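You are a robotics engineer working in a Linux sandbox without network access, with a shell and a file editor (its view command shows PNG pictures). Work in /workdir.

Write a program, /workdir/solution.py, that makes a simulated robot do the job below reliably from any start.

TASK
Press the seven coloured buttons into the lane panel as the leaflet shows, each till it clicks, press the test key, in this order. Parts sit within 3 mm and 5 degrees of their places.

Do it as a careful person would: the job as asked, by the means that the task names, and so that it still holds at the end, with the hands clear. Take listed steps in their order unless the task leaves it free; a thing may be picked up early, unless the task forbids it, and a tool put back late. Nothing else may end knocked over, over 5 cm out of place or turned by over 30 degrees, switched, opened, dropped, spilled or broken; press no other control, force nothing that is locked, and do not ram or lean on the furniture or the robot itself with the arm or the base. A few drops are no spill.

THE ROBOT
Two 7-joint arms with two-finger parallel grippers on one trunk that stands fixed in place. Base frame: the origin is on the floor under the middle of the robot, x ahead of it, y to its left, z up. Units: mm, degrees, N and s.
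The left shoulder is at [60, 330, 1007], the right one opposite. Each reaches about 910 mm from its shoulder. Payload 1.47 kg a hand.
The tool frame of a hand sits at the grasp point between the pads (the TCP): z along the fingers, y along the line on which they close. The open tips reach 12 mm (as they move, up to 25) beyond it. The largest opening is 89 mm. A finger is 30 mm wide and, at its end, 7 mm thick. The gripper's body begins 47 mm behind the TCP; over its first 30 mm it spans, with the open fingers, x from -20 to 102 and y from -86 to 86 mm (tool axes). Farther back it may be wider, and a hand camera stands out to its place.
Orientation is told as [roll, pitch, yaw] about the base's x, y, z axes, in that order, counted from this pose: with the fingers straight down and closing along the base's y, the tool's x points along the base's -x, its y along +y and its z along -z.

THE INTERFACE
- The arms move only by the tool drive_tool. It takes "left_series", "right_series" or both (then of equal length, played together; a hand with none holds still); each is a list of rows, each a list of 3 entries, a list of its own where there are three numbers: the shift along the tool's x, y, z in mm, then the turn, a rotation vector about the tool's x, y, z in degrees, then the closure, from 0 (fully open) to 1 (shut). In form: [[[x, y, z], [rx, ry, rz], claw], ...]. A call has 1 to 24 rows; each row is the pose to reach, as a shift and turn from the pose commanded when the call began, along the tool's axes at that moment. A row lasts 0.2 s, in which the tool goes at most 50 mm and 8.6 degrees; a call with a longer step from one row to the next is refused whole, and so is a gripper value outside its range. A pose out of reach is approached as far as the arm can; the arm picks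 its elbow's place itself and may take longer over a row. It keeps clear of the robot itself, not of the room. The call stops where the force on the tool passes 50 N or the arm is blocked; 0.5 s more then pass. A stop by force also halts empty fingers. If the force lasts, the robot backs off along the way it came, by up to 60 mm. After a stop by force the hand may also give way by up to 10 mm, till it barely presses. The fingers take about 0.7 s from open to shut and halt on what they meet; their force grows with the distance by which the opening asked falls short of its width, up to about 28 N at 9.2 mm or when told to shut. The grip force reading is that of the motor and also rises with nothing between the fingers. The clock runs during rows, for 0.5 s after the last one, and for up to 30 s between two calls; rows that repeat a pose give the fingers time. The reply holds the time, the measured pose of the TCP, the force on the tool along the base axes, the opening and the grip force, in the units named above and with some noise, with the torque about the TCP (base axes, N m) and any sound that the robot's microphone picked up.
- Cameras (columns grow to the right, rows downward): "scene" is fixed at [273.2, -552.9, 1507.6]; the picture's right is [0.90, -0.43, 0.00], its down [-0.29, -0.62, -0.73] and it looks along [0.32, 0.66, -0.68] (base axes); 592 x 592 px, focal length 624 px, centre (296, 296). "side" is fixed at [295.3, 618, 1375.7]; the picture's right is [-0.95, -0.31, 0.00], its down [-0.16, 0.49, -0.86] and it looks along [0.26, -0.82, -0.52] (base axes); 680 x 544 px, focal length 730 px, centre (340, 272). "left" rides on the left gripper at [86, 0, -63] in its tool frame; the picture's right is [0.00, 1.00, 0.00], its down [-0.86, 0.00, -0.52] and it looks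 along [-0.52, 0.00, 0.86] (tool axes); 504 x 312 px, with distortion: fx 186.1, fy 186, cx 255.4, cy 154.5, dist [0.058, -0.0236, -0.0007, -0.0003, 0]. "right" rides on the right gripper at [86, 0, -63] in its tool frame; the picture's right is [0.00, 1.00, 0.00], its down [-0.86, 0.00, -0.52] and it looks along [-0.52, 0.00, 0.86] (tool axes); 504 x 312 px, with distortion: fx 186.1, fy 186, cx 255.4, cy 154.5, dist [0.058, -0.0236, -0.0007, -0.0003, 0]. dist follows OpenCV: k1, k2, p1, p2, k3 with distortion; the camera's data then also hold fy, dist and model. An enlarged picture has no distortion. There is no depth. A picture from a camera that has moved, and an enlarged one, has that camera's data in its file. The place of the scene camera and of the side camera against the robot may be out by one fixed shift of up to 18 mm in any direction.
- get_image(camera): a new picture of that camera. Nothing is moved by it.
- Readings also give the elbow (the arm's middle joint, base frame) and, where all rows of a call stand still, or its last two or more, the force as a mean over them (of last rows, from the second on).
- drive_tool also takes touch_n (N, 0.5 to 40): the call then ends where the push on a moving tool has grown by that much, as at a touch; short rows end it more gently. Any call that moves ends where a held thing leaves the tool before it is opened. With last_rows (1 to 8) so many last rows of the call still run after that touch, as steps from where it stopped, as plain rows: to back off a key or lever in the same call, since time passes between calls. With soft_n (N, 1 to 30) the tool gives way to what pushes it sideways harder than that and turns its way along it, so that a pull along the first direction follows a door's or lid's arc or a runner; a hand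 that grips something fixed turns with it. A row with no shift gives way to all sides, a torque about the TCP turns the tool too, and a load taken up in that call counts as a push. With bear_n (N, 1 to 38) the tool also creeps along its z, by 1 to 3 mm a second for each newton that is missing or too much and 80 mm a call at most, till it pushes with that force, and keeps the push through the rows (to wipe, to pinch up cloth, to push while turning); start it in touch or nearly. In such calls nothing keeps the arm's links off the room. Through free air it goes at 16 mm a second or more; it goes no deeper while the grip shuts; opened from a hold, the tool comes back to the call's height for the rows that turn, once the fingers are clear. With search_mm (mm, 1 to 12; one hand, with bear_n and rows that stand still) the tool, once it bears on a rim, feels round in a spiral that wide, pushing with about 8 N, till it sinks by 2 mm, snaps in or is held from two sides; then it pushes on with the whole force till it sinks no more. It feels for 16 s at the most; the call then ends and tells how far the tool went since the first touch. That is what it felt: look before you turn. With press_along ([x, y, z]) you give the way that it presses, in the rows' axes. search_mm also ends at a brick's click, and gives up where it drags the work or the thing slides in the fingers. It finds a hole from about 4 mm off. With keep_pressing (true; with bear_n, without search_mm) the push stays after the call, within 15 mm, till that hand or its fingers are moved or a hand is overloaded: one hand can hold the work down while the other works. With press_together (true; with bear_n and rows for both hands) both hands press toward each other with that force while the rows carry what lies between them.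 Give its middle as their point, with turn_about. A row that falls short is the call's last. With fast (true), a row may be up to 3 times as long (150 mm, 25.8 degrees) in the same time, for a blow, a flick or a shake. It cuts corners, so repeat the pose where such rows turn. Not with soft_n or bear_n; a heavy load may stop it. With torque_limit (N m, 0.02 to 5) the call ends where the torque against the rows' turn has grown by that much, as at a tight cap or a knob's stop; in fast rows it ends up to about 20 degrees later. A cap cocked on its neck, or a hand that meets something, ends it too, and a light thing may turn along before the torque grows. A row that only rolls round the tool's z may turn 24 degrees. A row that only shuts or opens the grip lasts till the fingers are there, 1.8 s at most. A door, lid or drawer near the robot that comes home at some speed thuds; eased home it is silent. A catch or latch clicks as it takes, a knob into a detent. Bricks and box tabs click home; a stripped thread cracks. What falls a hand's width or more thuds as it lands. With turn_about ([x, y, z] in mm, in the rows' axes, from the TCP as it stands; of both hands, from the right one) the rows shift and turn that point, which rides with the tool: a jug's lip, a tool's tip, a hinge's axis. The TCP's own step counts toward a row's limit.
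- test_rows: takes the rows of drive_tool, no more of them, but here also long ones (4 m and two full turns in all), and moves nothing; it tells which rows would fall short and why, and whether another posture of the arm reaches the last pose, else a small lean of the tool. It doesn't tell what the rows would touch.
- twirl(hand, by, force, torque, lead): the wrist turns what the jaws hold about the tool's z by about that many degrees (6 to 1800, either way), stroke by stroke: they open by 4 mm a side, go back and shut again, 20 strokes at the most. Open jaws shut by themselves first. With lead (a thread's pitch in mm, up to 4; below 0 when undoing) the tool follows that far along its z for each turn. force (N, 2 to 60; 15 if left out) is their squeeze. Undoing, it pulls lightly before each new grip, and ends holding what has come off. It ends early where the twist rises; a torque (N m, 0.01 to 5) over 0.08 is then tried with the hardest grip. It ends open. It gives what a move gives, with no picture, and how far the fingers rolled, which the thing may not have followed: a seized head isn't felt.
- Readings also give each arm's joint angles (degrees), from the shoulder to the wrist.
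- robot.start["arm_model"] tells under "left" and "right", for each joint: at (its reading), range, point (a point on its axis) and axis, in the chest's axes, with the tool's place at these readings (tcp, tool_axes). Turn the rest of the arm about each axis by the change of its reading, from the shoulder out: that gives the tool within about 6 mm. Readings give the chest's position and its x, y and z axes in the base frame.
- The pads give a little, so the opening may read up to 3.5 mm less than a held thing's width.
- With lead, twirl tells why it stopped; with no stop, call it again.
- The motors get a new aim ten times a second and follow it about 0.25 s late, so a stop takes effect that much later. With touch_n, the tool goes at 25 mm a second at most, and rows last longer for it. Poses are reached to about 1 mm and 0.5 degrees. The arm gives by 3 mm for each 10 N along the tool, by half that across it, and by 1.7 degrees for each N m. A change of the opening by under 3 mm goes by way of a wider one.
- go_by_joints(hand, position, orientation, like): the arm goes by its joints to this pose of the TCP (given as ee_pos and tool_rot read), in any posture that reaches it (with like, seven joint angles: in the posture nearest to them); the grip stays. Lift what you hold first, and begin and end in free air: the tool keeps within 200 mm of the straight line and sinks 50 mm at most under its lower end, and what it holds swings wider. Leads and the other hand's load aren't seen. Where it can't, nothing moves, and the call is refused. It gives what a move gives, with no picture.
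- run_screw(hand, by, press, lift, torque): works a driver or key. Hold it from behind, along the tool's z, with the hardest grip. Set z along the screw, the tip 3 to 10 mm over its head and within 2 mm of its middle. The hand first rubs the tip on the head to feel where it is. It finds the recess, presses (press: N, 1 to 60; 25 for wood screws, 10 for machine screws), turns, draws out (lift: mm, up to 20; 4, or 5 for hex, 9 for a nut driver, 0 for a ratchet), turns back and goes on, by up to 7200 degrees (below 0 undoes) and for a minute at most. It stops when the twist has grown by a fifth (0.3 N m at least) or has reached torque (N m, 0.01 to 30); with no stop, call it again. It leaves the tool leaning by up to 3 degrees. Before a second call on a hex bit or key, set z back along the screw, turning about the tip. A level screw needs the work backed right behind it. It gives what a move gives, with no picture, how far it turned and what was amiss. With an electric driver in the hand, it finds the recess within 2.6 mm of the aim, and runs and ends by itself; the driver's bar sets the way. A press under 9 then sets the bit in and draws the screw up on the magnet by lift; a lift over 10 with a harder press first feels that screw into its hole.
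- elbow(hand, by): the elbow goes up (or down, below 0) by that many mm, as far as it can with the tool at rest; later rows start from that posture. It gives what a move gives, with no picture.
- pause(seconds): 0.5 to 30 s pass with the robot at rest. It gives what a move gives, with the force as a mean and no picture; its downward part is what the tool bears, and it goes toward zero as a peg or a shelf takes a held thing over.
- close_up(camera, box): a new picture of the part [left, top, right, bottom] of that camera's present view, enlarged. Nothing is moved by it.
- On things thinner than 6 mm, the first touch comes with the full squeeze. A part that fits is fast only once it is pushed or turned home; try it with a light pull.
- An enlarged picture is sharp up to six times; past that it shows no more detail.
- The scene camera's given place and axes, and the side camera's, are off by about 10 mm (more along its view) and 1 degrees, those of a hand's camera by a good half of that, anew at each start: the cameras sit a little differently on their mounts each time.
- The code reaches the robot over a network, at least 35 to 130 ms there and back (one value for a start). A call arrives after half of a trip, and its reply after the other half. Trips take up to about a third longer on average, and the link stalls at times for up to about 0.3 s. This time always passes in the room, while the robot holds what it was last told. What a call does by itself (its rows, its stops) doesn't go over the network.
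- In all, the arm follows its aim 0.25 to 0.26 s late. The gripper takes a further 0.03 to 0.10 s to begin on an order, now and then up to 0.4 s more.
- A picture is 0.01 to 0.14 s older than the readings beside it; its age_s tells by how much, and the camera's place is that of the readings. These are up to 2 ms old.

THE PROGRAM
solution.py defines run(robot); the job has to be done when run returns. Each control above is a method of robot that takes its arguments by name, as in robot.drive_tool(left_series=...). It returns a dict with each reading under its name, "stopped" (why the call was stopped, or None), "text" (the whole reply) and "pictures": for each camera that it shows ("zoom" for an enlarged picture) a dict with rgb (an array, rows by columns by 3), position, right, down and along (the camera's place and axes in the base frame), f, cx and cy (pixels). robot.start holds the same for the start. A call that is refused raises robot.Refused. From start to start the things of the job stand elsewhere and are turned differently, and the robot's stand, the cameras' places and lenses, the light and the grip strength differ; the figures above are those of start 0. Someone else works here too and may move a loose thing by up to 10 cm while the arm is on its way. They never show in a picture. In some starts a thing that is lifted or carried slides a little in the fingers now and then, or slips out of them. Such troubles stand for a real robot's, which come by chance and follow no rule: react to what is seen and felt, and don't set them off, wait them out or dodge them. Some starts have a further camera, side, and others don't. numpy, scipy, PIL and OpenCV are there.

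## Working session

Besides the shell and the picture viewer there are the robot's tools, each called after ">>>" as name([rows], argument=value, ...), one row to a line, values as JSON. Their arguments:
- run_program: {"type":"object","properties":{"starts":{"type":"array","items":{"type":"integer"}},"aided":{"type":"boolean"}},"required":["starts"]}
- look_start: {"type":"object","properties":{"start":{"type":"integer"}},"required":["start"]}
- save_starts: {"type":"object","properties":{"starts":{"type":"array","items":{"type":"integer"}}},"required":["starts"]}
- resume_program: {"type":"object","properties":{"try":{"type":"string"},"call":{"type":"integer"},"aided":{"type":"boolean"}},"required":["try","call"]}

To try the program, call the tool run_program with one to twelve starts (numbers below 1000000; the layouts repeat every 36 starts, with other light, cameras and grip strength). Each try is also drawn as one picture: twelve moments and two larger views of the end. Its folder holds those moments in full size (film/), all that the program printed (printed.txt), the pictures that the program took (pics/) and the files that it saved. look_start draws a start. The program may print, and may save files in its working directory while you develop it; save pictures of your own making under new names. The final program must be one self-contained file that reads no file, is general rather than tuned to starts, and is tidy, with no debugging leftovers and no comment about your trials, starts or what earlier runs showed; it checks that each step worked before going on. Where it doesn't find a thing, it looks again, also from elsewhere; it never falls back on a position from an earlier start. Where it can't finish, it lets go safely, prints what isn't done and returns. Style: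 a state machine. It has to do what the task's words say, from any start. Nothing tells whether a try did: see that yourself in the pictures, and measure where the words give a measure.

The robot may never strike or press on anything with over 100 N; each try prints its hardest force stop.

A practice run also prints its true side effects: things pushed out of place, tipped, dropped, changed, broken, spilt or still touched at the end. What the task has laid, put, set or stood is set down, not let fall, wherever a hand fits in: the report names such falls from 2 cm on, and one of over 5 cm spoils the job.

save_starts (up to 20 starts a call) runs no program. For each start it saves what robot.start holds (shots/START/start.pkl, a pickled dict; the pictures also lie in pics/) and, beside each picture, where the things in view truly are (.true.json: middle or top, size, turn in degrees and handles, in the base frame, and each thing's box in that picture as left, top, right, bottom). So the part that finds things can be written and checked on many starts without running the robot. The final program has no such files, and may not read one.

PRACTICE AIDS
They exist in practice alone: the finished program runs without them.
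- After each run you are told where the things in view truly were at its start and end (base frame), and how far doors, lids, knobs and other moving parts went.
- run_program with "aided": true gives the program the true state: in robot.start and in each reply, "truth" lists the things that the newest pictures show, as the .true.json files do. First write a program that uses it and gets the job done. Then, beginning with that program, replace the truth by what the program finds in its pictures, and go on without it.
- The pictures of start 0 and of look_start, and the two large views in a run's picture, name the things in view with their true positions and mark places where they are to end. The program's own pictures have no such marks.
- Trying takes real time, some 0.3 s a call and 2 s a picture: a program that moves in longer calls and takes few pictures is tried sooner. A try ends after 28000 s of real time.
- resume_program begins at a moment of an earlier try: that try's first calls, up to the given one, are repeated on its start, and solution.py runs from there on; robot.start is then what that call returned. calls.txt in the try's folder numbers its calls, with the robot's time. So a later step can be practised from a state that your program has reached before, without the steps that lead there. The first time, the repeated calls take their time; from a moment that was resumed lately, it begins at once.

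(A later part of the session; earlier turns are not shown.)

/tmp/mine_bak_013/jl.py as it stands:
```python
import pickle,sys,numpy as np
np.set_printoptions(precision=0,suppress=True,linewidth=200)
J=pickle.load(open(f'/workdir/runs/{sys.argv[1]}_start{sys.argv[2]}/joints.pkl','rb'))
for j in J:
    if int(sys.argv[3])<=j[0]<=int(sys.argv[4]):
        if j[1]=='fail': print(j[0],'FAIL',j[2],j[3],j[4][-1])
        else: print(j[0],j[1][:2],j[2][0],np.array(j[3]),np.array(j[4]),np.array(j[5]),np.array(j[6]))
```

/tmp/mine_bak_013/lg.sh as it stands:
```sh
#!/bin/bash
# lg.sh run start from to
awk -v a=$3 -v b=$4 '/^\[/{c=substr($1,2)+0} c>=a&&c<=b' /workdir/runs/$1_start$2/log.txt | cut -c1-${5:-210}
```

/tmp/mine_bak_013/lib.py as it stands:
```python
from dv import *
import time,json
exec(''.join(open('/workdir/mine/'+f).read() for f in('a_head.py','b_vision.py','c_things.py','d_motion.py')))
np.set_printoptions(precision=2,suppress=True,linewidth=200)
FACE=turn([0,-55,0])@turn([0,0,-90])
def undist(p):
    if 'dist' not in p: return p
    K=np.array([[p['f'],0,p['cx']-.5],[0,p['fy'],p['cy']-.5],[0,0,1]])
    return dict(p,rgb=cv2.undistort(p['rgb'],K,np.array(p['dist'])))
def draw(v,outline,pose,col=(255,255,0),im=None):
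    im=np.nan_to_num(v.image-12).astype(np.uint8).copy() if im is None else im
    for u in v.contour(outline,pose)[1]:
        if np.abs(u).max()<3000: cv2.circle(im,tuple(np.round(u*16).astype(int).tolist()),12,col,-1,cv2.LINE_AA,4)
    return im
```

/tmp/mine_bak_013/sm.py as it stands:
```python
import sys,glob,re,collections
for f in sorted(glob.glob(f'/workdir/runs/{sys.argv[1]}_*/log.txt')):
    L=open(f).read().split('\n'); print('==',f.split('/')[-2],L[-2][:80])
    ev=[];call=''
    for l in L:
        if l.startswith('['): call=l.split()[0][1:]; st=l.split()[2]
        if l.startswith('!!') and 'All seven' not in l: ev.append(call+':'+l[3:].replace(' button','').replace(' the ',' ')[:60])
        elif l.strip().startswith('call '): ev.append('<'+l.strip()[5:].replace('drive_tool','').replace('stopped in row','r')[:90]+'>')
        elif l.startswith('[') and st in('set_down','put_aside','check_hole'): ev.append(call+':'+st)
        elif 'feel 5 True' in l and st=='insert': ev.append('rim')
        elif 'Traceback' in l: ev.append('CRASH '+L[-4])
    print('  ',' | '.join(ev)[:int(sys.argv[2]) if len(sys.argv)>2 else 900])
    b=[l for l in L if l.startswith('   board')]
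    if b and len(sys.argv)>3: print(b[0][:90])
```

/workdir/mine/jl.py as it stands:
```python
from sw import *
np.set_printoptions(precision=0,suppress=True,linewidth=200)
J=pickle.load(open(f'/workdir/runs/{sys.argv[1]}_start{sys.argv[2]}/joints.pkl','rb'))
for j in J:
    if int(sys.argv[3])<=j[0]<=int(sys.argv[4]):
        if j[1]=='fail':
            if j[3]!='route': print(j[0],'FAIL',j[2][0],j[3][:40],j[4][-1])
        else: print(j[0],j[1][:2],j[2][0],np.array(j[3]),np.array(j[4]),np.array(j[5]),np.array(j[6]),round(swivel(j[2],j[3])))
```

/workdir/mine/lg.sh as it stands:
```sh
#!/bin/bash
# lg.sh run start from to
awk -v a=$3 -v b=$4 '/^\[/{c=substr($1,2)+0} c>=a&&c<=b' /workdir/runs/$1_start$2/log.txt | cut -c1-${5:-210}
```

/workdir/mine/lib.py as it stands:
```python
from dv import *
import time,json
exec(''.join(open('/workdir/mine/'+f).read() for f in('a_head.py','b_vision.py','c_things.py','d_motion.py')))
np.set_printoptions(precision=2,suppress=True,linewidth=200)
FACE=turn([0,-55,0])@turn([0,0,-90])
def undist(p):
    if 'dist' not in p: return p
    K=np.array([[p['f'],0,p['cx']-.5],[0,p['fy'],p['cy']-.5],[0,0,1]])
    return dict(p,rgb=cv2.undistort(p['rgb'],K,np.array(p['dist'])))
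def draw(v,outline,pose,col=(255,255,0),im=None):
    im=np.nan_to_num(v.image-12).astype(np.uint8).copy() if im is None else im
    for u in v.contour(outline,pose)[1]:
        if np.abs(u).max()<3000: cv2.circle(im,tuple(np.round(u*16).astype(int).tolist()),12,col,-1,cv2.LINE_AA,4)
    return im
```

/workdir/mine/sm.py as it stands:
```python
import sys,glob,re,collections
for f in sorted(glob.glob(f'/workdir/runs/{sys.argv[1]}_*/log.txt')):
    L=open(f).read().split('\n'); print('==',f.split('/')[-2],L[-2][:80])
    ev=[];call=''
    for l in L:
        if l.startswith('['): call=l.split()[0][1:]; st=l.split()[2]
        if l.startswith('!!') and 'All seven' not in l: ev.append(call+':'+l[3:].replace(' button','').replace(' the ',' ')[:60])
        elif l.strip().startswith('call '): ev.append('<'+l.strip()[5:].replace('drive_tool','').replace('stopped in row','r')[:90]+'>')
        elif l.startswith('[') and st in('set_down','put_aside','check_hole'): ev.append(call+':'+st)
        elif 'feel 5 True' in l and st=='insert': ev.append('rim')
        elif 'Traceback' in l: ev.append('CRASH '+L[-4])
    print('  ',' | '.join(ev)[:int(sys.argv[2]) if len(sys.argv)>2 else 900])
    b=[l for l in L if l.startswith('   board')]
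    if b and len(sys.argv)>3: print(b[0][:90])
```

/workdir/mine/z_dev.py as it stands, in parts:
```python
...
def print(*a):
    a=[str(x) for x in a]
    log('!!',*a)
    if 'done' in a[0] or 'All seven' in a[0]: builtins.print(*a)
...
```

>>> run_program(starts=[111,119,130,116,115,105,124,114,139,142], aided=true)

```text
start 111: the program ran to its end; ended at 521 s after 333 calls; force stops 0; side effects: none; picture: runs/016_start111/film.png
truly, at the start (base frame, mm): red lane button middle [663.0, -189.0, 752.0], turned -138.0 degrees; white lane button middle [441.0, 73.0, 758.0], turned -32.0 degrees; green lane button middle [494.0, 105.0, 758.0], turned -43.0 degrees; yellow lane button middle [366.0, 61.0, 758.0], turned 80.0 degrees; blue lane button middle [431.0, -178.0, 758.0], turned 147.0 degrees; black lane button middle [623.0, -9.0, 758.0], turned -129.0 degrees; orange lane button middle [367.0, -139.0, 758.0], turned 115.0 degrees; test key middle [542.0, 110.0, 811.0], slid to -0.0 (shut 0.0, open 3.0); button holder middle [496.0, -70.0, 752.0], turned -90.0 degrees
truly, at the end (base frame, mm): red lane button middle [579.0, 290.0, 858.0], turned 87.0 degrees; white lane button middle [579.0, 230.0, 858.0], turned -47.0 degrees; green lane button middle [579.0, 170.0, 858.0], turned -118.0 degrees; yellow lane button middle [579.0, 110.0, 858.0], turned 84.0 degrees; blue lane button middle [545.0, 290.0, 809.0], turned 132.0 degrees; black lane button middle [545.0, 230.0, 809.0], turned -115.0 degrees; orange lane button middle [545.0, 170.0, 809.0], turned 105.0 degrees; test key middle [542.0, 110.0, 811.0], slid to -0.0 (shut 0.0, open 3.0); divider plate middle [506.0, 542.0, 792.0], turned 0.0 degrees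; divider plate middle [506.0, 506.0, 792.0], turned 0.0 degrees; divider plate middle [506.0, 578.0, 792.0], turned 0.0 degrees; divider plate middle [506.0, 470.0, 792.0], turned 0.0 degrees; fork hood middle [536.0, -490.0, 768.0], turned -90.0 degrees; plate holder middle [506.0, 525.0, 758.0], turned -90.0 degrees; new tine middle [658.0, -630.0, 748.0], turned -91.0 degrees; new tine middle [710.0, -630.0, 748.0], turned -89.0 degrees
truly, parts that move: test key slides from 0 (shut) to 3 (open) mm: -0 at the start, -0 to 3 on the way, -0 at the end
All seven buttons clicked home and the test key is pressed.

start 119: the program ran to its end; ended at 738 s after 455 calls; force stops 0; side effects: none; picture: runs/016_start119/film.png
truly, at the start (base frame, mm): red lane button middle [414.0, 51.0, 758.0], turned -165.0 degrees; white lane button middle [632.0, -51.0, 758.0], turned -71.0 degrees; green lane button middle [760.0, -43.0, 758.0], turned -25.0 degrees; yellow lane button middle [350.0, -156.0, 758.0], turned -23.0 degrees; blue lane button middle [564.0, 47.0, 758.0], turned 171.0 degrees; black lane button middle [402.0, 112.0, 758.0], turned -7.0 degrees; orange lane button middle [641.0, 4.0, 758.0], turned -130.0 degrees; test key middle [542.0, 110.0, 811.0], slid to -0.0 (shut 0.0, open 3.0); button holder middle [496.0, -70.0, 752.0], turned -90.0 degrees; divider plate middle [506.0, 470.0, 792.0], turned 0.0 degrees; divider plate middle [506.0, 506.0, 792.0], turned 0.0 degrees
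truly, at the end (base frame, mm): red lane button middle [579.0, 290.0, 858.0], turned -155.0 degrees; white lane button middle [579.0, 230.0, 858.0], turned -68.0 degrees; green lane button middle [579.0, 170.0, 858.0], turned 102.0 degrees; yellow lane button middle [579.0, 110.0, 858.0], turned -37.0 degrees; blue lane button middle [545.0, 290.0, 809.0], turned 63.0 degrees; black lane button middle [545.0, 230.0, 809.0], turned -13.0 degrees; orange lane button middle [545.0, 170.0, 809.0], turned -87.0 degrees; test key middle [542.0, 110.0, 811.0], slid to -0.0 (shut 0.0, open 3.0); divider plate middle [506.0, 542.0, 792.0], turned 0.0 degrees; divider plate middle [506.0, 506.0, 792.0], turned 0.0 degrees; divider plate middle [506.0, 578.0, 792.0], turned 0.0 degrees; divider plate middle [506.0, 470.0, 792.0], turned 0.0 degrees; fork hood middle [536.0, -490.0, 768.0], turned -90.0 degrees; plate holder middle [506.0, 525.0, 758.0], turned -90.0 degrees; new tine middle [658.0, -630.0, 748.0], turned -91.0 degrees; scrap tray middle [606.0, -375.0, 755.0], turned -90.0 degrees
truly, parts that move: test key slides from 0 (shut) to 3 (open) mm: -0 at the start, -0 to 3 on the way, -0 at the end
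All seven buttons clicked home and the test key is pressed.

start 130: the program ran to its end; ended at 631 s after 396 calls; force stops 0; side effects: none; picture: runs/016_start130/film.png
truly, at the start (base frame, mm): red lane button middle [531.0, 137.0, 759.0], turned -71.0 degrees; white lane button middle [630.0, -20.0, 758.0], turned 167.0 degrees; green lane button middle [404.0, -51.0, 758.0], turned -115.0 degrees; yellow lane button middle [332.0, 78.0, 758.0], turned -27.0 degrees; blue lane button middle [646.0, 120.0, 758.0], turned 60.0 degrees; black lane button middle [334.0, 145.0, 758.0], turned -89.0 degrees; orange lane button middle [595.0, 121.0, 758.0], turned -147.0 degrees; test key middle [542.0, 210.0, 811.0], slid to -0.0 (shut 0.0, open 3.0); button holder middle [496.0, 30.0, 752.0], turned -90.0 degrees; divider plate middle [506.0, 570.0, 792.0], turned 0.0 degrees
truly, at the end (base frame, mm): red lane button middle [579.0, 390.0, 858.0], turned -124.0 degrees; white lane button middle [579.0, 330.0, 858.0], turned -177.0 degrees; green lane button middle [579.0, 270.0, 858.0], turned -105.0 degrees; yellow lane button middle [579.0, 210.0, 858.0], turned -41.0 degrees; blue lane button middle [545.0, 390.0, 809.0], turned 71.0 degrees; black lane button middle [545.0, 330.0, 809.0], turned -108.0 degrees; orange lane button middle [545.0, 270.0, 809.0], turned -88.0 degrees; test key middle [542.0, 210.0, 811.0], slid to -0.0 (shut 0.0, open 3.0); divider plate middle [506.0, 570.0, 792.0], turned 0.0 degrees; divider plate middle [506.0, 606.0, 792.0], turned 0.0 degrees; divider plate middle [506.0, 642.0, 792.0], turned 0.0 degrees; divider plate middle [506.0, 678.0, 792.0], turned 0.0 degrees; fork hood middle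 [536.0, -390.0, 768.0], turned -90.0 degrees; new tine middle [658.0, -530.0, 748.0], turned -91.0 degrees; plate holder middle [506.0, 625.0, 758.0], turned -90.0 degrees; new tine middle [710.0, -530.0, 748.0], turned -89.0 degrees
truly, parts that move: test key slides from 0 (shut) to 3 (open) mm: -0 at the start, -0 to 1.8 on the way, -0 at the end
All seven buttons clicked home and the test key is pressed.

start 116: the program ran to its end; ended at 527 s after 337 calls; force stops 0; side effects: none; picture: runs/016_start116/film.png
truly, at the start (base frame, mm): red lane button middle [573.0, -166.0, 758.0], turned -89.0 degrees; white lane button middle [504.0, 54.0, 758.0], turned 159.0 degrees; green lane button middle [458.0, 110.0, 758.0], turned -11.0 degrees; yellow lane button middle [712.0, -169.0, 758.0], turned -113.0 degrees; blue lane button middle [741.0, -78.0, 752.0], turned 97.0 degrees; black lane button middle [689.0, 9.0, 758.0], turned 5.0 degrees; orange lane button middle [513.0, 135.0, 758.0], turned 2.0 degrees; test key middle [592.0, 110.0, 811.0], slid to -0.0 (shut 0.0, open 3.0); fork hood middle [586.0, -490.0, 768.0], turned -90.0 degrees; divider plate middle [556.0, 470.0, 792.0], turned 0.0 degrees; divider plate middle [556.0, 506.0, 792.0], turned 0.0 degrees
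truly, at the end (base frame, mm): red lane button middle [629.0, 290.0, 858.0], turned -90.0 degrees; white lane button middle [629.0, 230.0, 858.0], turned 159.0 degrees; green lane button middle [629.0, 170.0, 858.0], turned -19.0 degrees; yellow lane button middle [629.0, 110.0, 858.0], turned -104.0 degrees; blue lane button middle [595.0, 290.0, 809.0], turned 83.0 degrees; black lane button middle [595.0, 230.0, 809.0], turned 8.0 degrees; orange lane button middle [595.0, 170.0, 809.0], turned 6.0 degrees; test key middle [592.0, 110.0, 811.0], slid to -0.0 (shut 0.0, open 3.0); divider plate middle [556.0, 542.0, 792.0], turned 0.0 degrees; divider plate middle [556.0, 506.0, 792.0], turned 0.0 degrees; divider plate middle [556.0, 578.0, 792.0], turned 0.0 degrees; divider plate middle [556.0, 470.0, 792.0], turned 0.0 degrees; fork hood middle [586.0, -490.0, 768.0], turned -90.0 degrees; plate holder middle [556.0, 525.0, 758.0], turned -90.0 degrees; new tine middle [708.0, -630.0, 748.0], turned -91.0 degrees; scrap tray middle [656.0, -375.0, 755.0], turned -90.0 degrees
truly, parts that move: test key slides from 0 (shut) to 3 (open) mm: -0 at the start, -0 to 2.6 on the way, -0 at the end
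All seven buttons clicked home and the test key is pressed.

start 115: the program ran to its end; ended at 601 s after 376 calls; force stops 0; side effects: none; picture: runs/016_start115/film.png
truly, at the start (base frame, mm): red lane button middle [380.0, 184.0, 758.0], turned -36.0 degrees; white lane button middle [506.0, 353.0, 758.0], turned -146.0 degrees; green lane button middle [747.0, 291.0, 758.0], turned 11.0 degrees; yellow lane button middle [422.0, 81.0, 758.0], turned 51.0 degrees; blue lane button middle [682.0, 264.0, 758.0], turned -60.0 degrees; black lane button middle [454.0, 348.0, 758.0], turned 54.0 degrees; orange lane button middle [623.0, 87.0, 758.0], turned -131.0 degrees; test key middle [592.0, 360.0, 811.0], slid to -0.0 (shut 0.0, open 3.0); button holder middle [546.0, 180.0, 752.0], turned -90.0 degrees; fork hood middle [586.0, -240.0, 768.0], turned -90.0 degrees; scrap tray middle [656.0, -125.0, 755.0], turned -90.0 degrees
truly, at the end (base frame, mm): red lane button middle [629.0, 540.0, 858.0], turned 16.0 degrees; white lane button middle [629.0, 480.0, 858.0], turned -130.0 degrees; green lane button middle [629.0, 420.0, 858.0], turned -112.0 degrees; yellow lane button middle [629.0, 360.0, 858.0], turned 65.0 degrees; blue lane button middle [595.0, 540.0, 809.0], turned 71.0 degrees; black lane button middle [595.0, 480.0, 809.0], turned 67.0 degrees; orange lane button middle [595.0, 420.0, 809.0], turned -113.0 degrees; test key middle [592.0, 360.0, 811.0], slid to -0.0 (shut 0.0, open 3.0); divider plate middle [556.0, 720.0, 792.0], turned 0.0 degrees; divider plate middle [556.0, 756.0, 792.0], turned 0.0 degrees; clamp plate middle [726.0, -550.0, 745.0], turned -90.0 degrees; worn tine middle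 [656.0, -672.0, 748.0], turned -1.0 degrees; divider plate middle [556.0, 792.0, 792.0], turned 0.0 degrees; worn tine middle [656.0, -724.0, 748.0], turned 1.0 degrees; new tine middle [708.0, -380.0, 748.0], turned -91.0 degrees; plate holder middle [556.0, 775.0, 758.0], turned -90.0 degrees
truly, parts that move: test key slides from 0 (shut) to 3 (open) mm: -0 at the start, -0 to 2.1 on the way, -0 at the end
All seven buttons clicked home and the test key is pressed.

start 105: the program ran to its end; ended at 533 s after 327 calls; force stops 0; side effects: none; picture: runs/016_start105/film.png
truly, at the start (base frame, mm): red lane button middle [415.0, -263.0, 758.0], turned -114.0 degrees; white lane button middle [610.0, -260.0, 758.0], turned -71.0 degrees; green lane button middle [631.0, -133.0, 758.0], turned 46.0 degrees; yellow lane button middle [508.0, -254.0, 758.0], turned 112.0 degrees; blue lane button middle [362.0, 40.0, 758.0], turned 78.0 degrees; black lane button middle [421.0, -54.0, 758.0], turned -25.0 degrees; orange lane button middle [471.0, -144.0, 764.0], turned -90.0 degrees; test key middle [542.0, 10.0, 811.0], slid to -0.0 (shut 0.0, open 3.0); button holder middle [496.0, -170.0, 752.0], turned -90.0 degrees; divider plate middle [506.0, 370.0, 792.0], turned 0.0 degrees
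truly, at the end (base frame, mm): red lane button middle [579.0, 190.0, 858.0], turned -115.0 degrees; white lane button middle [579.0, 130.0, 858.0], turned -79.0 degrees; green lane button middle [579.0, 70.0, 858.0], turned 70.0 degrees; yellow lane button middle [579.0, 10.0, 858.0], turned 94.0 degrees; blue lane button middle [544.0, 190.0, 809.0], turned 83.0 degrees; black lane button middle [545.0, 130.0, 809.0], turned -39.0 degrees; orange lane button middle [545.0, 70.0, 809.0], turned -87.0 degrees; test key middle [542.0, 10.0, 811.0], slid to -0.0 (shut 0.0, open 3.0); divider plate middle [506.0, 478.0, 792.0], turned 0.0 degrees; fork hood middle [536.0, -590.0, 768.0], turned -90.0 degrees; divider plate middle [506.0, 442.0, 792.0], turned 0.0 degrees; divider plate middle [506.0, 406.0, 792.0], turned 0.0 degrees; square pot middle [516.0, 670.0, 785.0], turned -90.0 degrees; scrap tray middle [606.0, -475.0, 755.0], turned -90.0 degrees; divider plate middle [506.0, 370.0, 792.0], turned 0.0 degrees; plate holder middle [506.0, 425.0, 758.0], turned -90.0 degrees
truly, parts that move: test key slides from 0 (shut) to 3 (open) mm: -0 at the start, -0 to 2 on the way, -0 at the end
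All seven buttons clicked home and the test key is pressed.

start 124: the program ran to its end; ended at 592 s after 363 calls; force stops 0; side effects: none; picture: runs/016_start124/film.png
truly, at the start (base frame, mm): red lane button middle [633.0, -55.0, 758.0], turned -7.0 degrees; white lane button middle [439.0, 199.0, 758.0], turned -53.0 degrees; green lane button middle [432.0, 146.0, 758.0], turned 60.0 degrees; yellow lane button middle [339.0, -9.0, 758.0], turned 141.0 degrees; blue lane button middle [618.0, 129.0, 758.0], turned -101.0 degrees; black lane button middle [636.0, 6.0, 758.0], turned 90.0 degrees; orange lane button middle [501.0, 144.0, 758.0], turned 55.0 degrees; test key middle [542.0, 210.0, 811.0], slid to -0.0 (shut 0.0, open 3.0); button holder middle [496.0, 30.0, 752.0], turned -90.0 degrees
truly, at the end (base frame, mm): red lane button middle [579.0, 390.0, 858.0], turned -13.0 degrees; white lane button middle [579.0, 330.0, 858.0], turned -67.0 degrees; green lane button middle [579.0, 270.0, 858.0], turned 71.0 degrees; yellow lane button middle [579.0, 210.0, 858.0], turned 125.0 degrees; blue lane button middle [545.0, 390.0, 809.0], turned 63.0 degrees; black lane button middle [545.0, 331.0, 808.0], turned 89.0 degrees; orange lane button middle [545.0, 270.0, 809.0], turned 69.0 degrees; test key middle [542.0, 210.0, 811.0], slid to -0.0 (shut 0.0, open 3.0); divider plate middle [506.0, 570.0, 792.0], turned 0.0 degrees; divider plate middle [506.0, 606.0, 792.0], turned 0.0 degrees; divider plate middle [506.0, 642.0, 792.0], turned 0.0 degrees; divider plate middle [506.0, 678.0, 792.0], turned 0.0 degrees; fork hood middle [536.0, -390.0, 768.0], turned -90.0 degrees; plate holder middle [506.0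, 625.0, 758.0], turned -90.0 degrees; new tine middle [658.0, -530.0, 748.0], turned -91.0 degrees; new tine middle [710.0, -530.0, 748.0], turned -89.0 degrees
truly, parts that move: test key slides from 0 (shut) to 3 (open) mm: -0 at the start, -0 to 2.9 on the way, -0 at the end
All seven buttons clicked home and the test key is pressed.

start 114: the program ran to its end; ended at 509 s after 322 calls; force stops 0; side effects: none; picture: runs/016_start114/film.png
truly, at the start (base frame, mm): red lane button middle [615.0, -217.0, 758.0], turned -102.0 degrees; white lane button middle [450.0, -136.0, 758.0], turned 169.0 degrees; green lane button middle [503.0, 87.0, 758.0], turned 80.0 degrees; yellow lane button middle [549.0, -214.0, 758.0], turned 112.0 degrees; blue lane button middle [453.0, -4.0, 758.0], turned -93.0 degrees; black lane button middle [772.0, -152.0, 758.0], turned 112.0 degrees; orange lane button middle [582.0, 93.0, 758.0], turned -174.0 degrees; test key middle [642.0, 60.0, 811.0], slid to -0.0 (shut 0.0, open 3.0)
truly, at the end (base frame, mm): red lane button middle [679.0, 240.0, 858.0], turned -96.0 degrees; white lane button middle [679.0, 180.0, 858.0], turned 161.0 degrees; green lane button middle [679.0, 120.0, 858.0], turned 84.0 degrees; yellow lane button middle [679.0, 60.0, 858.0], turned 102.0 degrees; blue lane button middle [645.0, 240.0, 809.0], turned -92.0 degrees; black lane button middle [645.0, 180.0, 809.0], turned 105.0 degrees; orange lane button middle [645.0, 120.0, 809.0], turned 102.0 degrees; test key middle [642.0, 60.0, 811.0], slid to -0.0 (shut 0.0, open 3.0); divider plate middle [606.0, 528.0, 792.0], turned 0.0 degrees; divider plate middle [606.0, 492.0, 792.0], turned 0.0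 degrees; divider plate middle [606.0, 456.0, 792.0], turned 0.0 degrees; fork hood middle [636.0, -540.0, 768.0], turned -90.0 degrees; divider plate middle [606.0, 420.0, 792.0], turned 0.0 degrees; plate holder middle [606.0, 475.0, 758.0], turned -90.0 degrees; square pot middle [616.0, 720.0, 785.0], turned -90.0 degrees; scrap tray middle [706.0, -425.0, 755.0], turned -90.0 degrees
truly, parts that move: test key slides from 0 (shut) to 3 (open) mm: -0 at the start, -0 to 3 on the way, -0 at the end
All seven buttons clicked home and the test key is pressed.

start 139: the program ran to its end; ended at 626 s after 383 calls; force stops 0; side effects: none; picture: runs/016_start139/film.png
truly, at the start (base frame, mm): red lane button middle [687.0, -69.0, 758.0], turned 151.0 degrees; white lane button middle [463.0, -119.0, 758.0], turned -9.0 degrees; green lane button middle [555.0, -68.0, 758.0], turned -12.0 degrees; yellow lane button middle [530.0, -265.0, 758.0], turned -83.0 degrees; blue lane button middle [441.0, -190.0, 758.0], turned -139.0 degrees; black lane button middle [760.0, -175.0, 758.0], turned 45.0 degrees; orange lane button middle [592.0, 30.0, 758.0], turned 157.0 degrees; test key middle [642.0, 10.0, 811.0], slid to -0.0 (shut 0.0, open 3.0); button holder middle [596.0, -170.0, 752.0], turned -90.0 degrees
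truly, at the end (base frame, mm): red lane button middle [679.0, 190.0, 858.0], turned 174.0 degrees; white lane button middle [679.0, 130.0, 858.0], turned -17.0 degrees; green lane button middle [679.0, 70.0, 858.0], turned -21.0 degrees; yellow lane button middle [679.0, 10.0, 858.0], turned -95.0 degrees; blue lane button middle [645.0, 190.0, 809.0], turned -124.0 degrees; black lane button middle [645.0, 130.0, 809.0], turned 61.0 degrees; orange lane button middle [645.0, 70.0, 809.0], turned 77.0 degrees; test key middle [642.0, 10.0, 811.0], slid to -0.0 (shut 0.0, open 3.0); divider plate middle [606.0, 478.0, 792.0], turned 0.0 degrees; divider plate middle [606.0, 442.0, 792.0], turned 0.0 degrees; fork hood middle [636.0, -590.0, 768.0], turned -90.0 degrees; divider plate middle [606.0, 406.0, 792.0], turned 0.0 degrees; divider plate middle [606.0, 370.0, 792.0], turned 0.0 degrees; square pot middle [616.0, 670.0, 785.0], turned -90.0 degrees; plate holder middle [606.0, 425.0, 758.0], turned -90.0 degrees; scrap tray middle [706.0, -475.0, 755.0], turned -90.0 degrees
truly, parts that move: test key slides from 0 (shut) to 3 (open) mm: -0 at the start, -0 to 2.9 on the way, -0 at the end
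All seven buttons clicked home and the test key is pressed.

start 142: the program ran to its end; ended at 530 s after 314 calls; force stops 0; side effects: none; picture: runs/016_start142/film.png
truly, at the start (base frame, mm): red lane button middle [412.0, 7.0, 758.0], turned -37.0 degrees; white lane button middle [589.0, -201.0, 758.0], turned -98.0 degrees; green lane button middle [337.0, -129.0, 758.0], turned 148.0 degrees; yellow lane button middle [701.0, -141.0, 758.0], turned 97.0 degrees; blue lane button middle [442.0, -232.0, 758.0], turned 44.0 degrees; black lane button middle [725.0, -6.0, 758.0], turned -89.0 degrees; orange lane button middle [466.0, 45.0, 758.0], turned 161.0 degrees; test key middle [542.0, 60.0, 811.0], slid to -0.0 (shut 0.0, open 3.0); button holder middle [496.0, -120.0, 752.0], turned -90.0 degrees; divider plate middle [506.0, 420.0, 792.0], turned 0.0 degrees; divider plate middle [506.0, 456.0, 792.0], turned 0.0 degrees
truly, at the end (base frame, mm): red lane button middle [579.0, 240.0, 858.0], turned -53.0 degrees; white lane button middle [579.0, 180.0, 858.0], turned -95.0 degrees; green lane button middle [579.0, 120.0, 858.0], turned 132.0 degrees; yellow lane button middle [579.0, 60.0, 858.0], turned 94.0 degrees; blue lane button middle [545.0, 240.0, 809.0], turned 60.0 degrees; black lane button middle [545.0, 180.0, 809.0], turned 138.0 degrees; orange lane button middle [545.0, 120.0, 809.0], turned 149.0 degrees; test key middle [542.0, 60.0, 811.0], slid to -0.0 (shut 0.0, open 3.0); divider plate middle [506.0, 528.0, 792.0], turned 0.0 degrees; divider plate middle [506.0, 492.0, 792.0], turned 0.0 degrees; fork hood middle [536.0, -540.0, 768.0], turned -90.0 degrees; divider plate middle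 [506.0, 456.0, 792.0], turned 0.0 degrees; divider plate middle [506.0, 420.0, 792.0], turned 0.0 degrees; plate holder middle [506.0, 475.0, 758.0], turned -90.0 degrees; scrap tray middle [606.0, -425.0, 755.0], turned -90.0 degrees; square pot middle [516.0, 720.0, 785.0], turned -90.0 degrees
truly, parts that move: test key slides from 0 (shut) to 3 (open) mm: -0 at the start, -0 to 3 on the way, -0 at the end
All seven buttons clicked home and the test key is pressed.
```

```bash
cd /workdir/mine; cp -r . /tmp/mine_bak_016; python sm.py 016 700; grep -h "cpu" /workdir/runs/016_*/log.txt | grep -v END | sort | uniq -c | sort -k3 -n | tail -4; grep -h -A3 "\] test " /workdir/runs/016_*/log.txt | grep feel; grep -h "feel 16" /workdir/runs/016_*/log.txt | awk '{print $3}' | sort | uniq -c;  python sw.py 016
```

```text
== 016_start105 END 532.8 calls 327 real 526 cpu 89
   rim | 247:check_hole
== 016_start111 END 521.5 calls 333 real 518 cpu 84
   115:set_down | rim
== 016_start114 END 508.7 calls 322 real 511 cpu 80
   rim | rim | rim | rim
== 016_start115 END 601.1 calls 376 real 556 cpu 85
   190:carry: there is no way on with green | 192:put_aside | 195:set_down | rim | rim
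== 016_start116 END 526.7 calls 337 real 512 cpu 79
   219:carry: there is no way on with blue | 224:put_aside | 235:set_down
== 016_start119 END 737.7 calls 455 real 726 cpu 151
   215:carry: there is no way on with blue | 217:put_aside | 220:set_down | 255:set_down | 282:approach: blue is no longer where it was | 334:set_down
== 016_start124 END 591.8 calls 363 real 573 cpu 101
   285:check_hole | rim | rim | rim
== 016_start130 END 630.5 calls 396 real 602 cpu 102
   118:set_down | 152:set_down | 342:check_hole
== 016_start139 END 625.9 calls 383 real 610 cpu 110
   94:locate: red is not in sight | 168:set_down
== 016_start142 END 530.0 calls 314 real 512 cpu 83
   rim
      1    cpu 18
      1    cpu 24
      1    cpu 28
     feel 7 True rest [-0.3  0.1 -3.5] F [-1.3 -0.4 -3.3] click 
     feel 7 False rest [ 0.4 -0.5 -2.6] F [-0.8  1.5 -4.3] click 
     feel 7 False rest [ 0.6 -0.8 -2. ] F [-2.   0.2 -5.5] click 
     feel 7 True rest [-0.3 -0.6 -2.3] F [-0.6 -0.9 -3.4] click 
     feel 7 False rest [ 0.6 -0.7 -1.3] F [-2.1 -0.1 -3.8] click 
     feel 7 False rest [-0.5  0.4 -2.5] F [-1.3  0.5 -5.1] click 
     feel 7 False rest [ 1.   0.1 -2.6] F [ 0.  -1.3 -2.9] click 
     feel 7 True rest [ 0.5  0.5 -3.5] F [ 0.2  0.9 -2.4] click 
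     feel 7 False rest [ 0.5 -0.5 -1. ] F [ 0.2  1.7 -3.6] click 
     feel 7 False rest [ 0.7  0.6 -1.2] F [-1.1  1.3 -5.7] click 
     17 False
     56 True
```

View /workdir/mine/m.png

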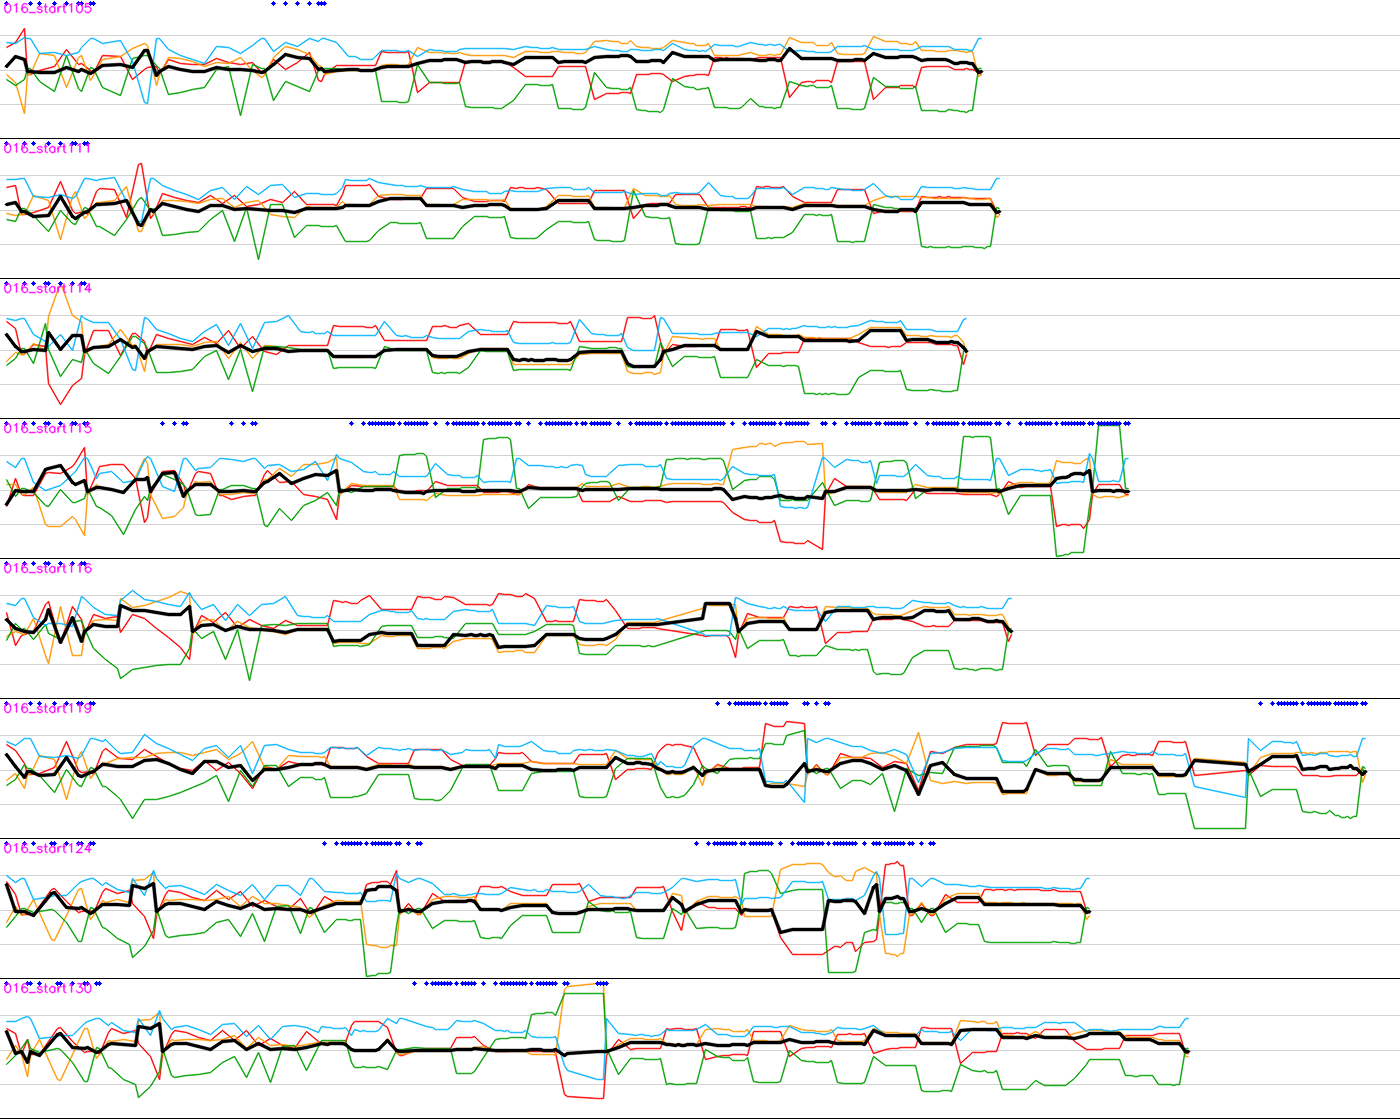

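```bash
cd /workdir/mine; for s in 115 116 119; do grep -B8 -A1 "no way on" /workdir/runs/016_start$s/log.txt | grep "plan\|gap\|no route\|tests" | cut -c1-200; done; for s in 105 124 130; do echo == $s; grep -B5 -A5 "\] check_hole" /workdir/runs/016_start$s/log.txt | cut -c1-160; done; echo; ./lg.sh 016 139 55 130 260 | grep -v "^\[\|board"; ./lg.sh 016 119 255 335 150 | grep -v "feel\|board\|spots"
```

```text
   gap 23.9 grip [-8.9  0.  29.4]
     no route left [ 748.2  292.6  822.4   11.7   -3.2 -254.9] [ 571.7  418.3  900.    -7.5  -65.2 -146.7] rooms 7.7 18.2
   gap 23.5 grip [-0.5  0.  21.6]
     no route right [729.6 -78.  807.5   3.1 -24.   -7.4] [436.7 205.8 808.3 -17.1 -63.8 195. ] rooms 46.3 61.8
     tests failed {'r joint 7 at its end ': 4}
   gap 16.1 grip [13.9  0.  27.9]
     no route right [566.1  36.7 822.5  35.2   5.9 261. ] [340.8 202.  817.3  -9.  -24.7 169.7] rooms 3.3 65.4
== 105
[236 378s] carry blue right tries 1
[238 380s] insert blue right tries 1
     in_fingers 0.8 [ 0.8  0.3 29.1] exp [ 0.4  0.  28.5] true [-0.8 -0.2 28.8] swivel 0.6
     feel 5 False rest [-0.2 -0.2  1. ] F [ 0.8 -0.6  0.4]  ('hole', array([-0.1,  0.4,  9. ]))
     feel 16 False rest [ 0.6 -0.4 -6.9] F [-3.4  2.5 -8.9]  ('hole', array([-1. ,  0.7,  0.9]))
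[247 398s] check_hole blue right tries 1
     feel 16 False rest [ 0.8  0.4 -6.7] F [ -6.2   4.  -13.1] snap 
[260 416s] advance blue right tries 1
[260 416s] locate black right tries 0
     best_sighting black 0.8 [421.2 -52.8 758. ] tilt 0 0
   err [ 0.2  1.2 -0. ] tilt 0
== 124
[274 437s] carry black left tries 1
[276 444s] insert black left tries 1
     in_fingers 0.84 [-0.9  0.5 29.1] exp [-0.8 -0.  28.6] true [-1.7  0.1 28.5] swivel 0.2
     feel 5 False rest [ 0.5 -0.8  0.1] F [-0.3  2.2 -0.1]  ('hole', array([-0.5,  1. ,  9.8]))
     feel 16 True rest [ 0.1 -0.4 -5.9] F [ 0.4  1.5 -0.1]  ('hole', array([-0.5,  0.7, -0.2]))
[285 460s] check_hole black left tries 1
     feel 16 True rest [-0.3 -0.  -6. ] F [ 0.3  1.1 -1.4]  
[301 492s] advance black left tries 1
[301 492s] locate orange left tries 0
     best_sighting orange 0.8 [501.9 143.8 758. ] tilt 0 0
   err [ 0.9 -0.2  0. ] tilt 0
== 130
[332 520s] carry black right tries 1
[334 524s] insert black right tries 1
     in_fingers 0.76 [-9.   0.3 30.3] exp [-8.7  0.  29.6] true [-9.8 -0.2 29.6] swivel 0.6
     feel 5 False rest [-0.8 -0.   1.2] F [1.7 0.4 0.7]  ('hole', array([ 0.4, -0.4,  8.7]))
     feel 16 False rest [ 2.2  0.1 -6.4] F [ -2.8   1.2 -10.7]  ('hole', array([-0.7, -0.4,  0.8]))
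[342 538s] check_hole black right tries 1
     feel 16 False rest [ 0.   0.6 -5.7] F [ -7.    1.3 -11.3]  
[355 558s] advance black right tries 1
[355 558s] locate orange right tries 0
     best_sighting orange 0.84 [596.  121.8 758. ] tilt 0 0
   err [1.  0.8 0. ] tilt 0

   spots [('white', 0.55, [457, -118]), ('orange', 0.55, [592, 30]), ('yellow', 0.53, [527, -268]), ('red', 0.52, [692, -70]), ('green', 0.49, [554, -68]), ('blue', 0.41, [437, -193]), ('black', 0.39, [764, -178]), ('black', 0.32, [402, -80]), ('black', 0.2, [
     best_sighting red 0.54 [686.1 -69.5 758.3] tilt 0 0
     best_sighting black 0.22 [383.1 -94.9 752.3] tilt 90 0
     best_sighting None 0.05 [333.8 184.8 759. ] tilt 154 120
     best_sighting black 0.19 [342.   69.1 760.9] tilt 3 32
!! locate: the red button is not in sight
   spots [('white', 0.55, [459, -120]), ('orange', 0.53, [594, 27]), ('red', 0.53, [694, -70]), ('yellow', 0.52, [529, -268]), ('green', 0.47, [554, -68]), ('blue', 0.43, [439, -193]), ('black', 0.41, [767, -178]), ('black', 0.25, [619, 212]), ('black', 0.21, 
[255 436s] set_down blue left tries 4
     in_fingers 0.86 [-1.1  0.2 23.7] exp [-0.8 -0.  24.2] true [-1.9  0.1 23.4] swivel 1.2
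[262 446s] locate blue left tries 4
     no route left [ 354.6  185.8  789.9   16.2  -59.3 -195. ] [ 570.  540. 1060.    0.    0. -120.] rooms 24.6 294.9
     best_sighting blue 0.86 [409.3 200.5 758.1] tilt 0 0
     tests failed {'l joint 6, 7 at its end ': 4}
   err [ 1.3 -0.5  0.1] tilt 0
[273 458s] choose blue left tries 5
   plan right follow 0 cost -15 take [409.3 200.5 786.6   0.    0.  120. ] put [522.4 290.3 825.1  -0.1 -55.  120.1] grip [-0.   0.  28.5]
[277 466s] locate blue right tries 5
     best_sighting blue 0.89 [408.7 201.  758.2] tilt 0 0
   err [ 0.7 -0.   0.2] tilt 0
[281 473s] choose blue right tries 6
   plan right follow 0 cost -15 take [408.7 201.  786.7   0.    0.  120. ] put [522.4 290.3 825.1  -0.1 -55.  120.1] grip [-0.   0.  28.5]
[282 473s] approach blue right tries 6
     best_sighting blue 0.02 [408.7 201.  758.2] tilt 0 0
!! approach: the blue button is no longer where it was
[285 480s] recover blue right tries 7
[287 483s] survey blue right tries 7
[315 507s] locate blue right tries 7
     best_sighting blue 0.91 [443.4 141.2 751.3] tilt 76 -59
   err [ 0.4  1.2 -0.7] tilt 76
[319 514s] choose blue right tries 8
   plan right follow 1 cost -6 take [452.4 125.9 770.2  24.3  14.4 239.4] put [393.7 200.5 779.8  -0.  -48.  180. ] grip [-6.7  0.  25. ]
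[320 514s] approach blue right tries 8
     best_sighting blue 0.89 [443.8 141.  751.7] tilt 76 -59
   err [ 0.8  1.  -0.3] tilt 76
[323 527s] grasp blue right tries 8
   gap 24.0 grip [-6.7  0.  24.9]
[332 541s] carry blue right tries 8
[334 545s] set_down blue right tries 8
     in_fingers 0.94 [-5.9 -0.6 25.6] exp [-6.7 -0.  24.9] true [-6.  -0.2 25. ] swivel 0.1
```

```bash
cd /workdir/mine; for s in 114 124 115; do echo == $s; grep "key \[" /workdir/runs/016_start$s/log.txt | cut -c1-150; grep -B1 -A2 "feel 5 True.*hole" /workdir/runs/016_start$s/log.txt | cut -c1-130; done
```

```text
== 114
   left key [642.   60.5 810.8] [642.0, 60.0, 811.0] tilt 55.0 0.0 mount [ 1.  -4.9 -1.7] [ 0.1 -0.  -0.2]
   right key [641.9  60.6 811.1] [642.0, 60.0, 811.0] tilt 54.95 0.07 mount [-2.8 -5.9 -8.2] [ 0.3  0.2 -0.4]
     in_fingers 0.86 [-0.2 -0.5 28.7] exp [-0.1 -0.  28.5] true [-0.5 -0.2 28.5] swivel 0.3
     feel 5 True rest [ 1.1 -0.3 -5.8] F [ 1.1 -0.3 -0.3]  ('hole', array([-0.8,  1.3, 15.8]))
     feel 5 False rest [ 0.9 -0.6 -0.5] F [ 2.  -1.  -2.2]  ('hole', array([ 0.5,  0.1, 10.5]))
     feel 16 False rest [ 1.7 -1.  -6.3] F [ -2.8   1.8 -14.9] snap ('hole', array([-0.1,  0.5,  0.3]))
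--
     in_fingers 0.84 [-0.3 -0.2 29.6] exp [-0.2  0.  29.6] true [-1.  -0.5 29.2] swivel 0.3
     feel 5 True rest [ 0.8 -1.7 -8.6] F [-0.2  0.4 -1.8]  ('hole', array([-1.9, -0.4, 18.6]))
     feel 5 True rest [ 0.8  0.2 -8.9] F [-0.4 -0.4 -0.3]  ('hole', array([ 1.5,  0.4, 18.9]))
     feel 5 False rest [0.3 0.8 0.2] F [ 2.2  0.6 -0.9]  ('hole', array([-1.8,  1.6,  9.8]))
     feel 16 True rest [-0.8  1.2 -7.4] F [ 1.6  1.2 -1.2] snap ('hole', array([-0.7,  1.2,  1.4]))
--
     in_fingers 0.85 [-9.1 -0.4 32.9] exp [-8.6 -0.  30. ] true [-9.1 -0.1 32.7] swivel 0.3
     feel 5 True rest [ 1.4 -0.4 -5.2] F [-0.5  0.8 -1.4]  ('hole', array([-0.6,  0.7, 15.4]))
     feel 5 False rest [ 0.5 -0.5  0.9] F [ 3.1 -0.9 -0.7]  ('hole', array([ 0.6, -0.1,  9.2]))
     feel 16 False rest [ 3.  -1.1 -5.7] F [  4.8   5.5 -13.4] snap ('hole', array([-0.1,  0.7,  0.2]))
== 124
   left key [542.5 209.6 810.4] [542.0, 210.0, 811.0] tilt 55.13 0.01 mount [ 1.2 -1.7 -3.3] [ 0.3  0.2 -0. ]
   right key [542.4 209.9 811.2] [542.0, 210.0, 811.0] tilt 54.92 0.0 mount [-1.1 -0.1  2.5] [ 0.8  0.1 -0.1]
     in_fingers 0.8 [ 0.5  0.8 29.1] exp [ 0.2 -0.  28.5] true [ 0.  -0.1 28.8] swivel 0.5
     feel 5 True rest [ 0.7 -0.6 -6.3] F [-0.9  0.5 -2. ]  ('hole', array([-1.2, -0.2, 16.4]))
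     feel 5 True rest [-0.7  0.1 -8.3] F [-0.5 -0.1 -0.3]  ('hole', array([ 2.3,  0.5, 18.3]))
     feel 5 True rest [-0.3 -0.5 -7.1] F [-0.7  0.4 -1.1]  ('hole', array([-2.1, -1. , 17.1]))
     feel 5 False rest [1.2 0.8 0.1] F [ 3.1  2.6 -0.2]  ('hole', array([-0. , -0.2,  9.9]))
     feel 16 False rest [ 2.1  1.1 -6.4] F [-1.7  3.7 -9.7] snap ('hole', array([-0.8,  0.3,  0.4]))
== 115
   left key [590.9 359.5 810.7] [592.0, 360.0, 811.0] tilt 55.02 -0.02 mount [0.7 5.9 8.4] [-0.3 -0.3 -0.1]
   right key [592.7 359.2 811.2] [592.0, 360.0, 811.0] tilt 55.17 0.1 mount [-3.4 -4.9  9.8] [ 0.1 -0.1 -0.4]
     in_fingers 0.81 [12.3 -0.1 29.9] exp [12.7 -0.  29.6] true [13.1  0.3 30.2] swivel 1.5
     feel 5 True rest [-2.1 -0.5 -5. ] F [ 0.1  0.6 -0.7]  ('hole', array([-0.7, -0.2, 15.4]))
     feel 5 True rest [-3.1  0.2 -7.2] F [ 0.7 -1.3 -1. ]  ('hole', array([ 1.8,  0.5, 17.8]))
     feel 5 False rest [-0.9  0.9  0.1] F [-1.9  1.1  1.2]  ('hole', array([-1. ,  0.5, 10.2]))
     feel 16 True rest [-3.8  0.8 -5.1] F [-2.4  1.1  0.8] snap ('hole', array([-0.4,  0.1,  0.2]))
```

```bash
cd /workdir/mine; sed -n '274,302p' /workdir/runs/016_start124/calls.txt | tr '\n' ';'; echo; python jl.py 016 124 276 301; cat > ../solution.py <<'E'
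import numpy as np
from scipy.spatial.transform import Rotation as R
def run(robot):
    def show(tag,r):
        A=R.from_euler('xyz',r['left_tool_rot'],degrees=True).as_matrix()@np.diag([-1,1,-1])
        t=[x for x in r.get('truth',[]) if x['name'].startswith('black')]
        print(tag,r['left_ee_pos'],np.round(np.array(r['left_force'])@A,1),r['left_finger_gap'],r.get('heard'),(r['stopped'] or '')[:60],[(x['centre'],x['tilt']) for x in t])
    def mv(tag,d,n,**k):
        rows=[[[0,0,d*(i+1)/n],[0,0,0],1] for i in range(n)]
        show(tag,robot.drive_tool(left_series=rows+rows[-1:]*2,**k))
    show('start',robot.start)
    mv('push',16,11,touch_n=16)
    mv('pull',-6,12,touch_n=5)
    show('pic',robot.close_up(camera='left',box=[200,100,300,170]))
    mv('push',10,10,touch_n=25)
    mv('pull',-6,12,touch_n=5)
    show('pic',robot.close_up(camera='left',box=[200,100,300,170]))
    print(robot.start['text'])
E
```

```text
274 437.4 s drive_tool;275 437.7 s test_rows;276 443.8 s drive_tool;277 443.8 s close_up;278 446.4 s drive_tool;279 447.6 s drive_tool;280 448.7 s drive_tool;281 452.5 s drive_tool;282 455.3 s drive_tool;283 456.4 s drive_tool;284 458.0 s drive_tool;285 459.7 s drive_tool;286 459.9 s test_rows;287 460.0 s test_rows;288 464.8 s drive_tool;289 464.8 s close_up;290 465.4 s test_rows;291 470.7 s drive_tool;292 472.3 s drive_tool;293 475.1 s go_by_joints;294 475.4 s test_rows;295 479.4 s drive_tool;296 481.2 s drive_tool;297 482.5 s drive_tool;298 483.7 s drive_tool;299 488.4 s drive_tool;300 489.9 s drive_tool;301 491.5 s drive_tool;302 491.6 s test_rows;
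276 dr l [-106.   25.   98.  155. -163.   28.  126.] [490. 332. 847.] [-21.  53. 155.] [  77.  457. 1275.] 25
278 dr l [ -97.   23.   89.  152. -164.   27.  128.] [504. 329. 839.] [-20.  52. 155.] [  97.  449. 1276.] 23
279 dr l [ -97.   23.   89.  152. -164.   27.  128.] [504. 329. 839.] [-20.  52. 155.] [  97.  449. 1276.] 23
280 dr l [ -97.   22.   90.  152. -163.   27.  128.] [504. 330. 840.] [-20.  51. 155.] [  98.  448. 1279.] 22
281 dr l [ -90.   24.   82.  150. -165.   28.  127.] [515. 331. 832.] [-19.  52. 155.] [ 114.  458. 1272.] 24
282 dr l [ -85.   26.   78.  148. -164.   30.  126.] [523. 330. 826.] [-20.  52. 155.] [ 121.  462. 1264.] 25
283 dr l [ -85.   26.   78.  148. -164.   30.  126.] [523. 330. 826.] [-20.  52. 155.] [ 121.  462. 1264.] 25
284 dr l [ -85.   26.   78.  149. -164.   30.  126.] [523. 330. 826.] [-20.  52. 155.] [ 121.  462. 1264.] 25
285 dr l [-109.   24.  100.  155. -163.   26.  126.] [489. 332. 850.] [-20.  52. 155.] [  74.  452. 1280.] 24
288 dr l [-86.  -8. 111. 140. -59.  38. 167.] [506. 231. 863.] [ 34.  27. -78.] [ 106.  266. 1291.] -8
291 dr l [-84.  49.  99.  95. -52.  91. -26.] [ 564.  502. 1035.] [ -5.   0. 139.] [ 135.  539. 1204.] 60
292 dr l [-76.  52.  96.  79. -53. 102. -51.] [ 570.  540. 1060.] [  0.  -0. 120.] [ 165.  538. 1193.] 67
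293 go l [-13.  15. -11.  83.   3.  82. -84.] [ 570.  540. 1060.] [  0.  -0. 120.] [ 180.  368. 1277.] -3
295 dr l [ 120.  -31. -115.  169.   19.  -64.  -31.] [478. 329. 854.] [   0.   55. -180.] [ 187.  453. 1247.] 30
296 dr l [ 120.  -31. -115.  169.   19.  -64.  -31.] [478. 329. 854.] [   0.   55. -180.] [ 187.  453. 1247.] 30
297 dr l [ 123.  -33. -117.  166.   19.  -63.  -33.] [493. 330. 847.] [   0.   55. -180.] [ 198.  455. 1234.] 31
298 dr l [ 123.  -34. -118.  166.   18.  -64.  -33.] [492. 330. 846.] [  0.  55. 180.] [ 199.  463. 1234.] 32
299 dr l [ 126.  -39. -122.  162.   18.  -64.  -36.] [510. 330. 833.] [ -0.  55. 180.] [ 218.  467. 1222.] 35
300 dr l [ 118.  -30. -114.  169.   18.  -63.  -32.] [478. 331. 855.] [ -0.  55. 180.] [ 181.  456. 1251.] 29
301 dr l [ 118.  -30. -113.  169.   19.  -62.  -32.] [478. 331. 855.] [ -0.  55. 180.] [ 183.  451. 1253.] 29
```

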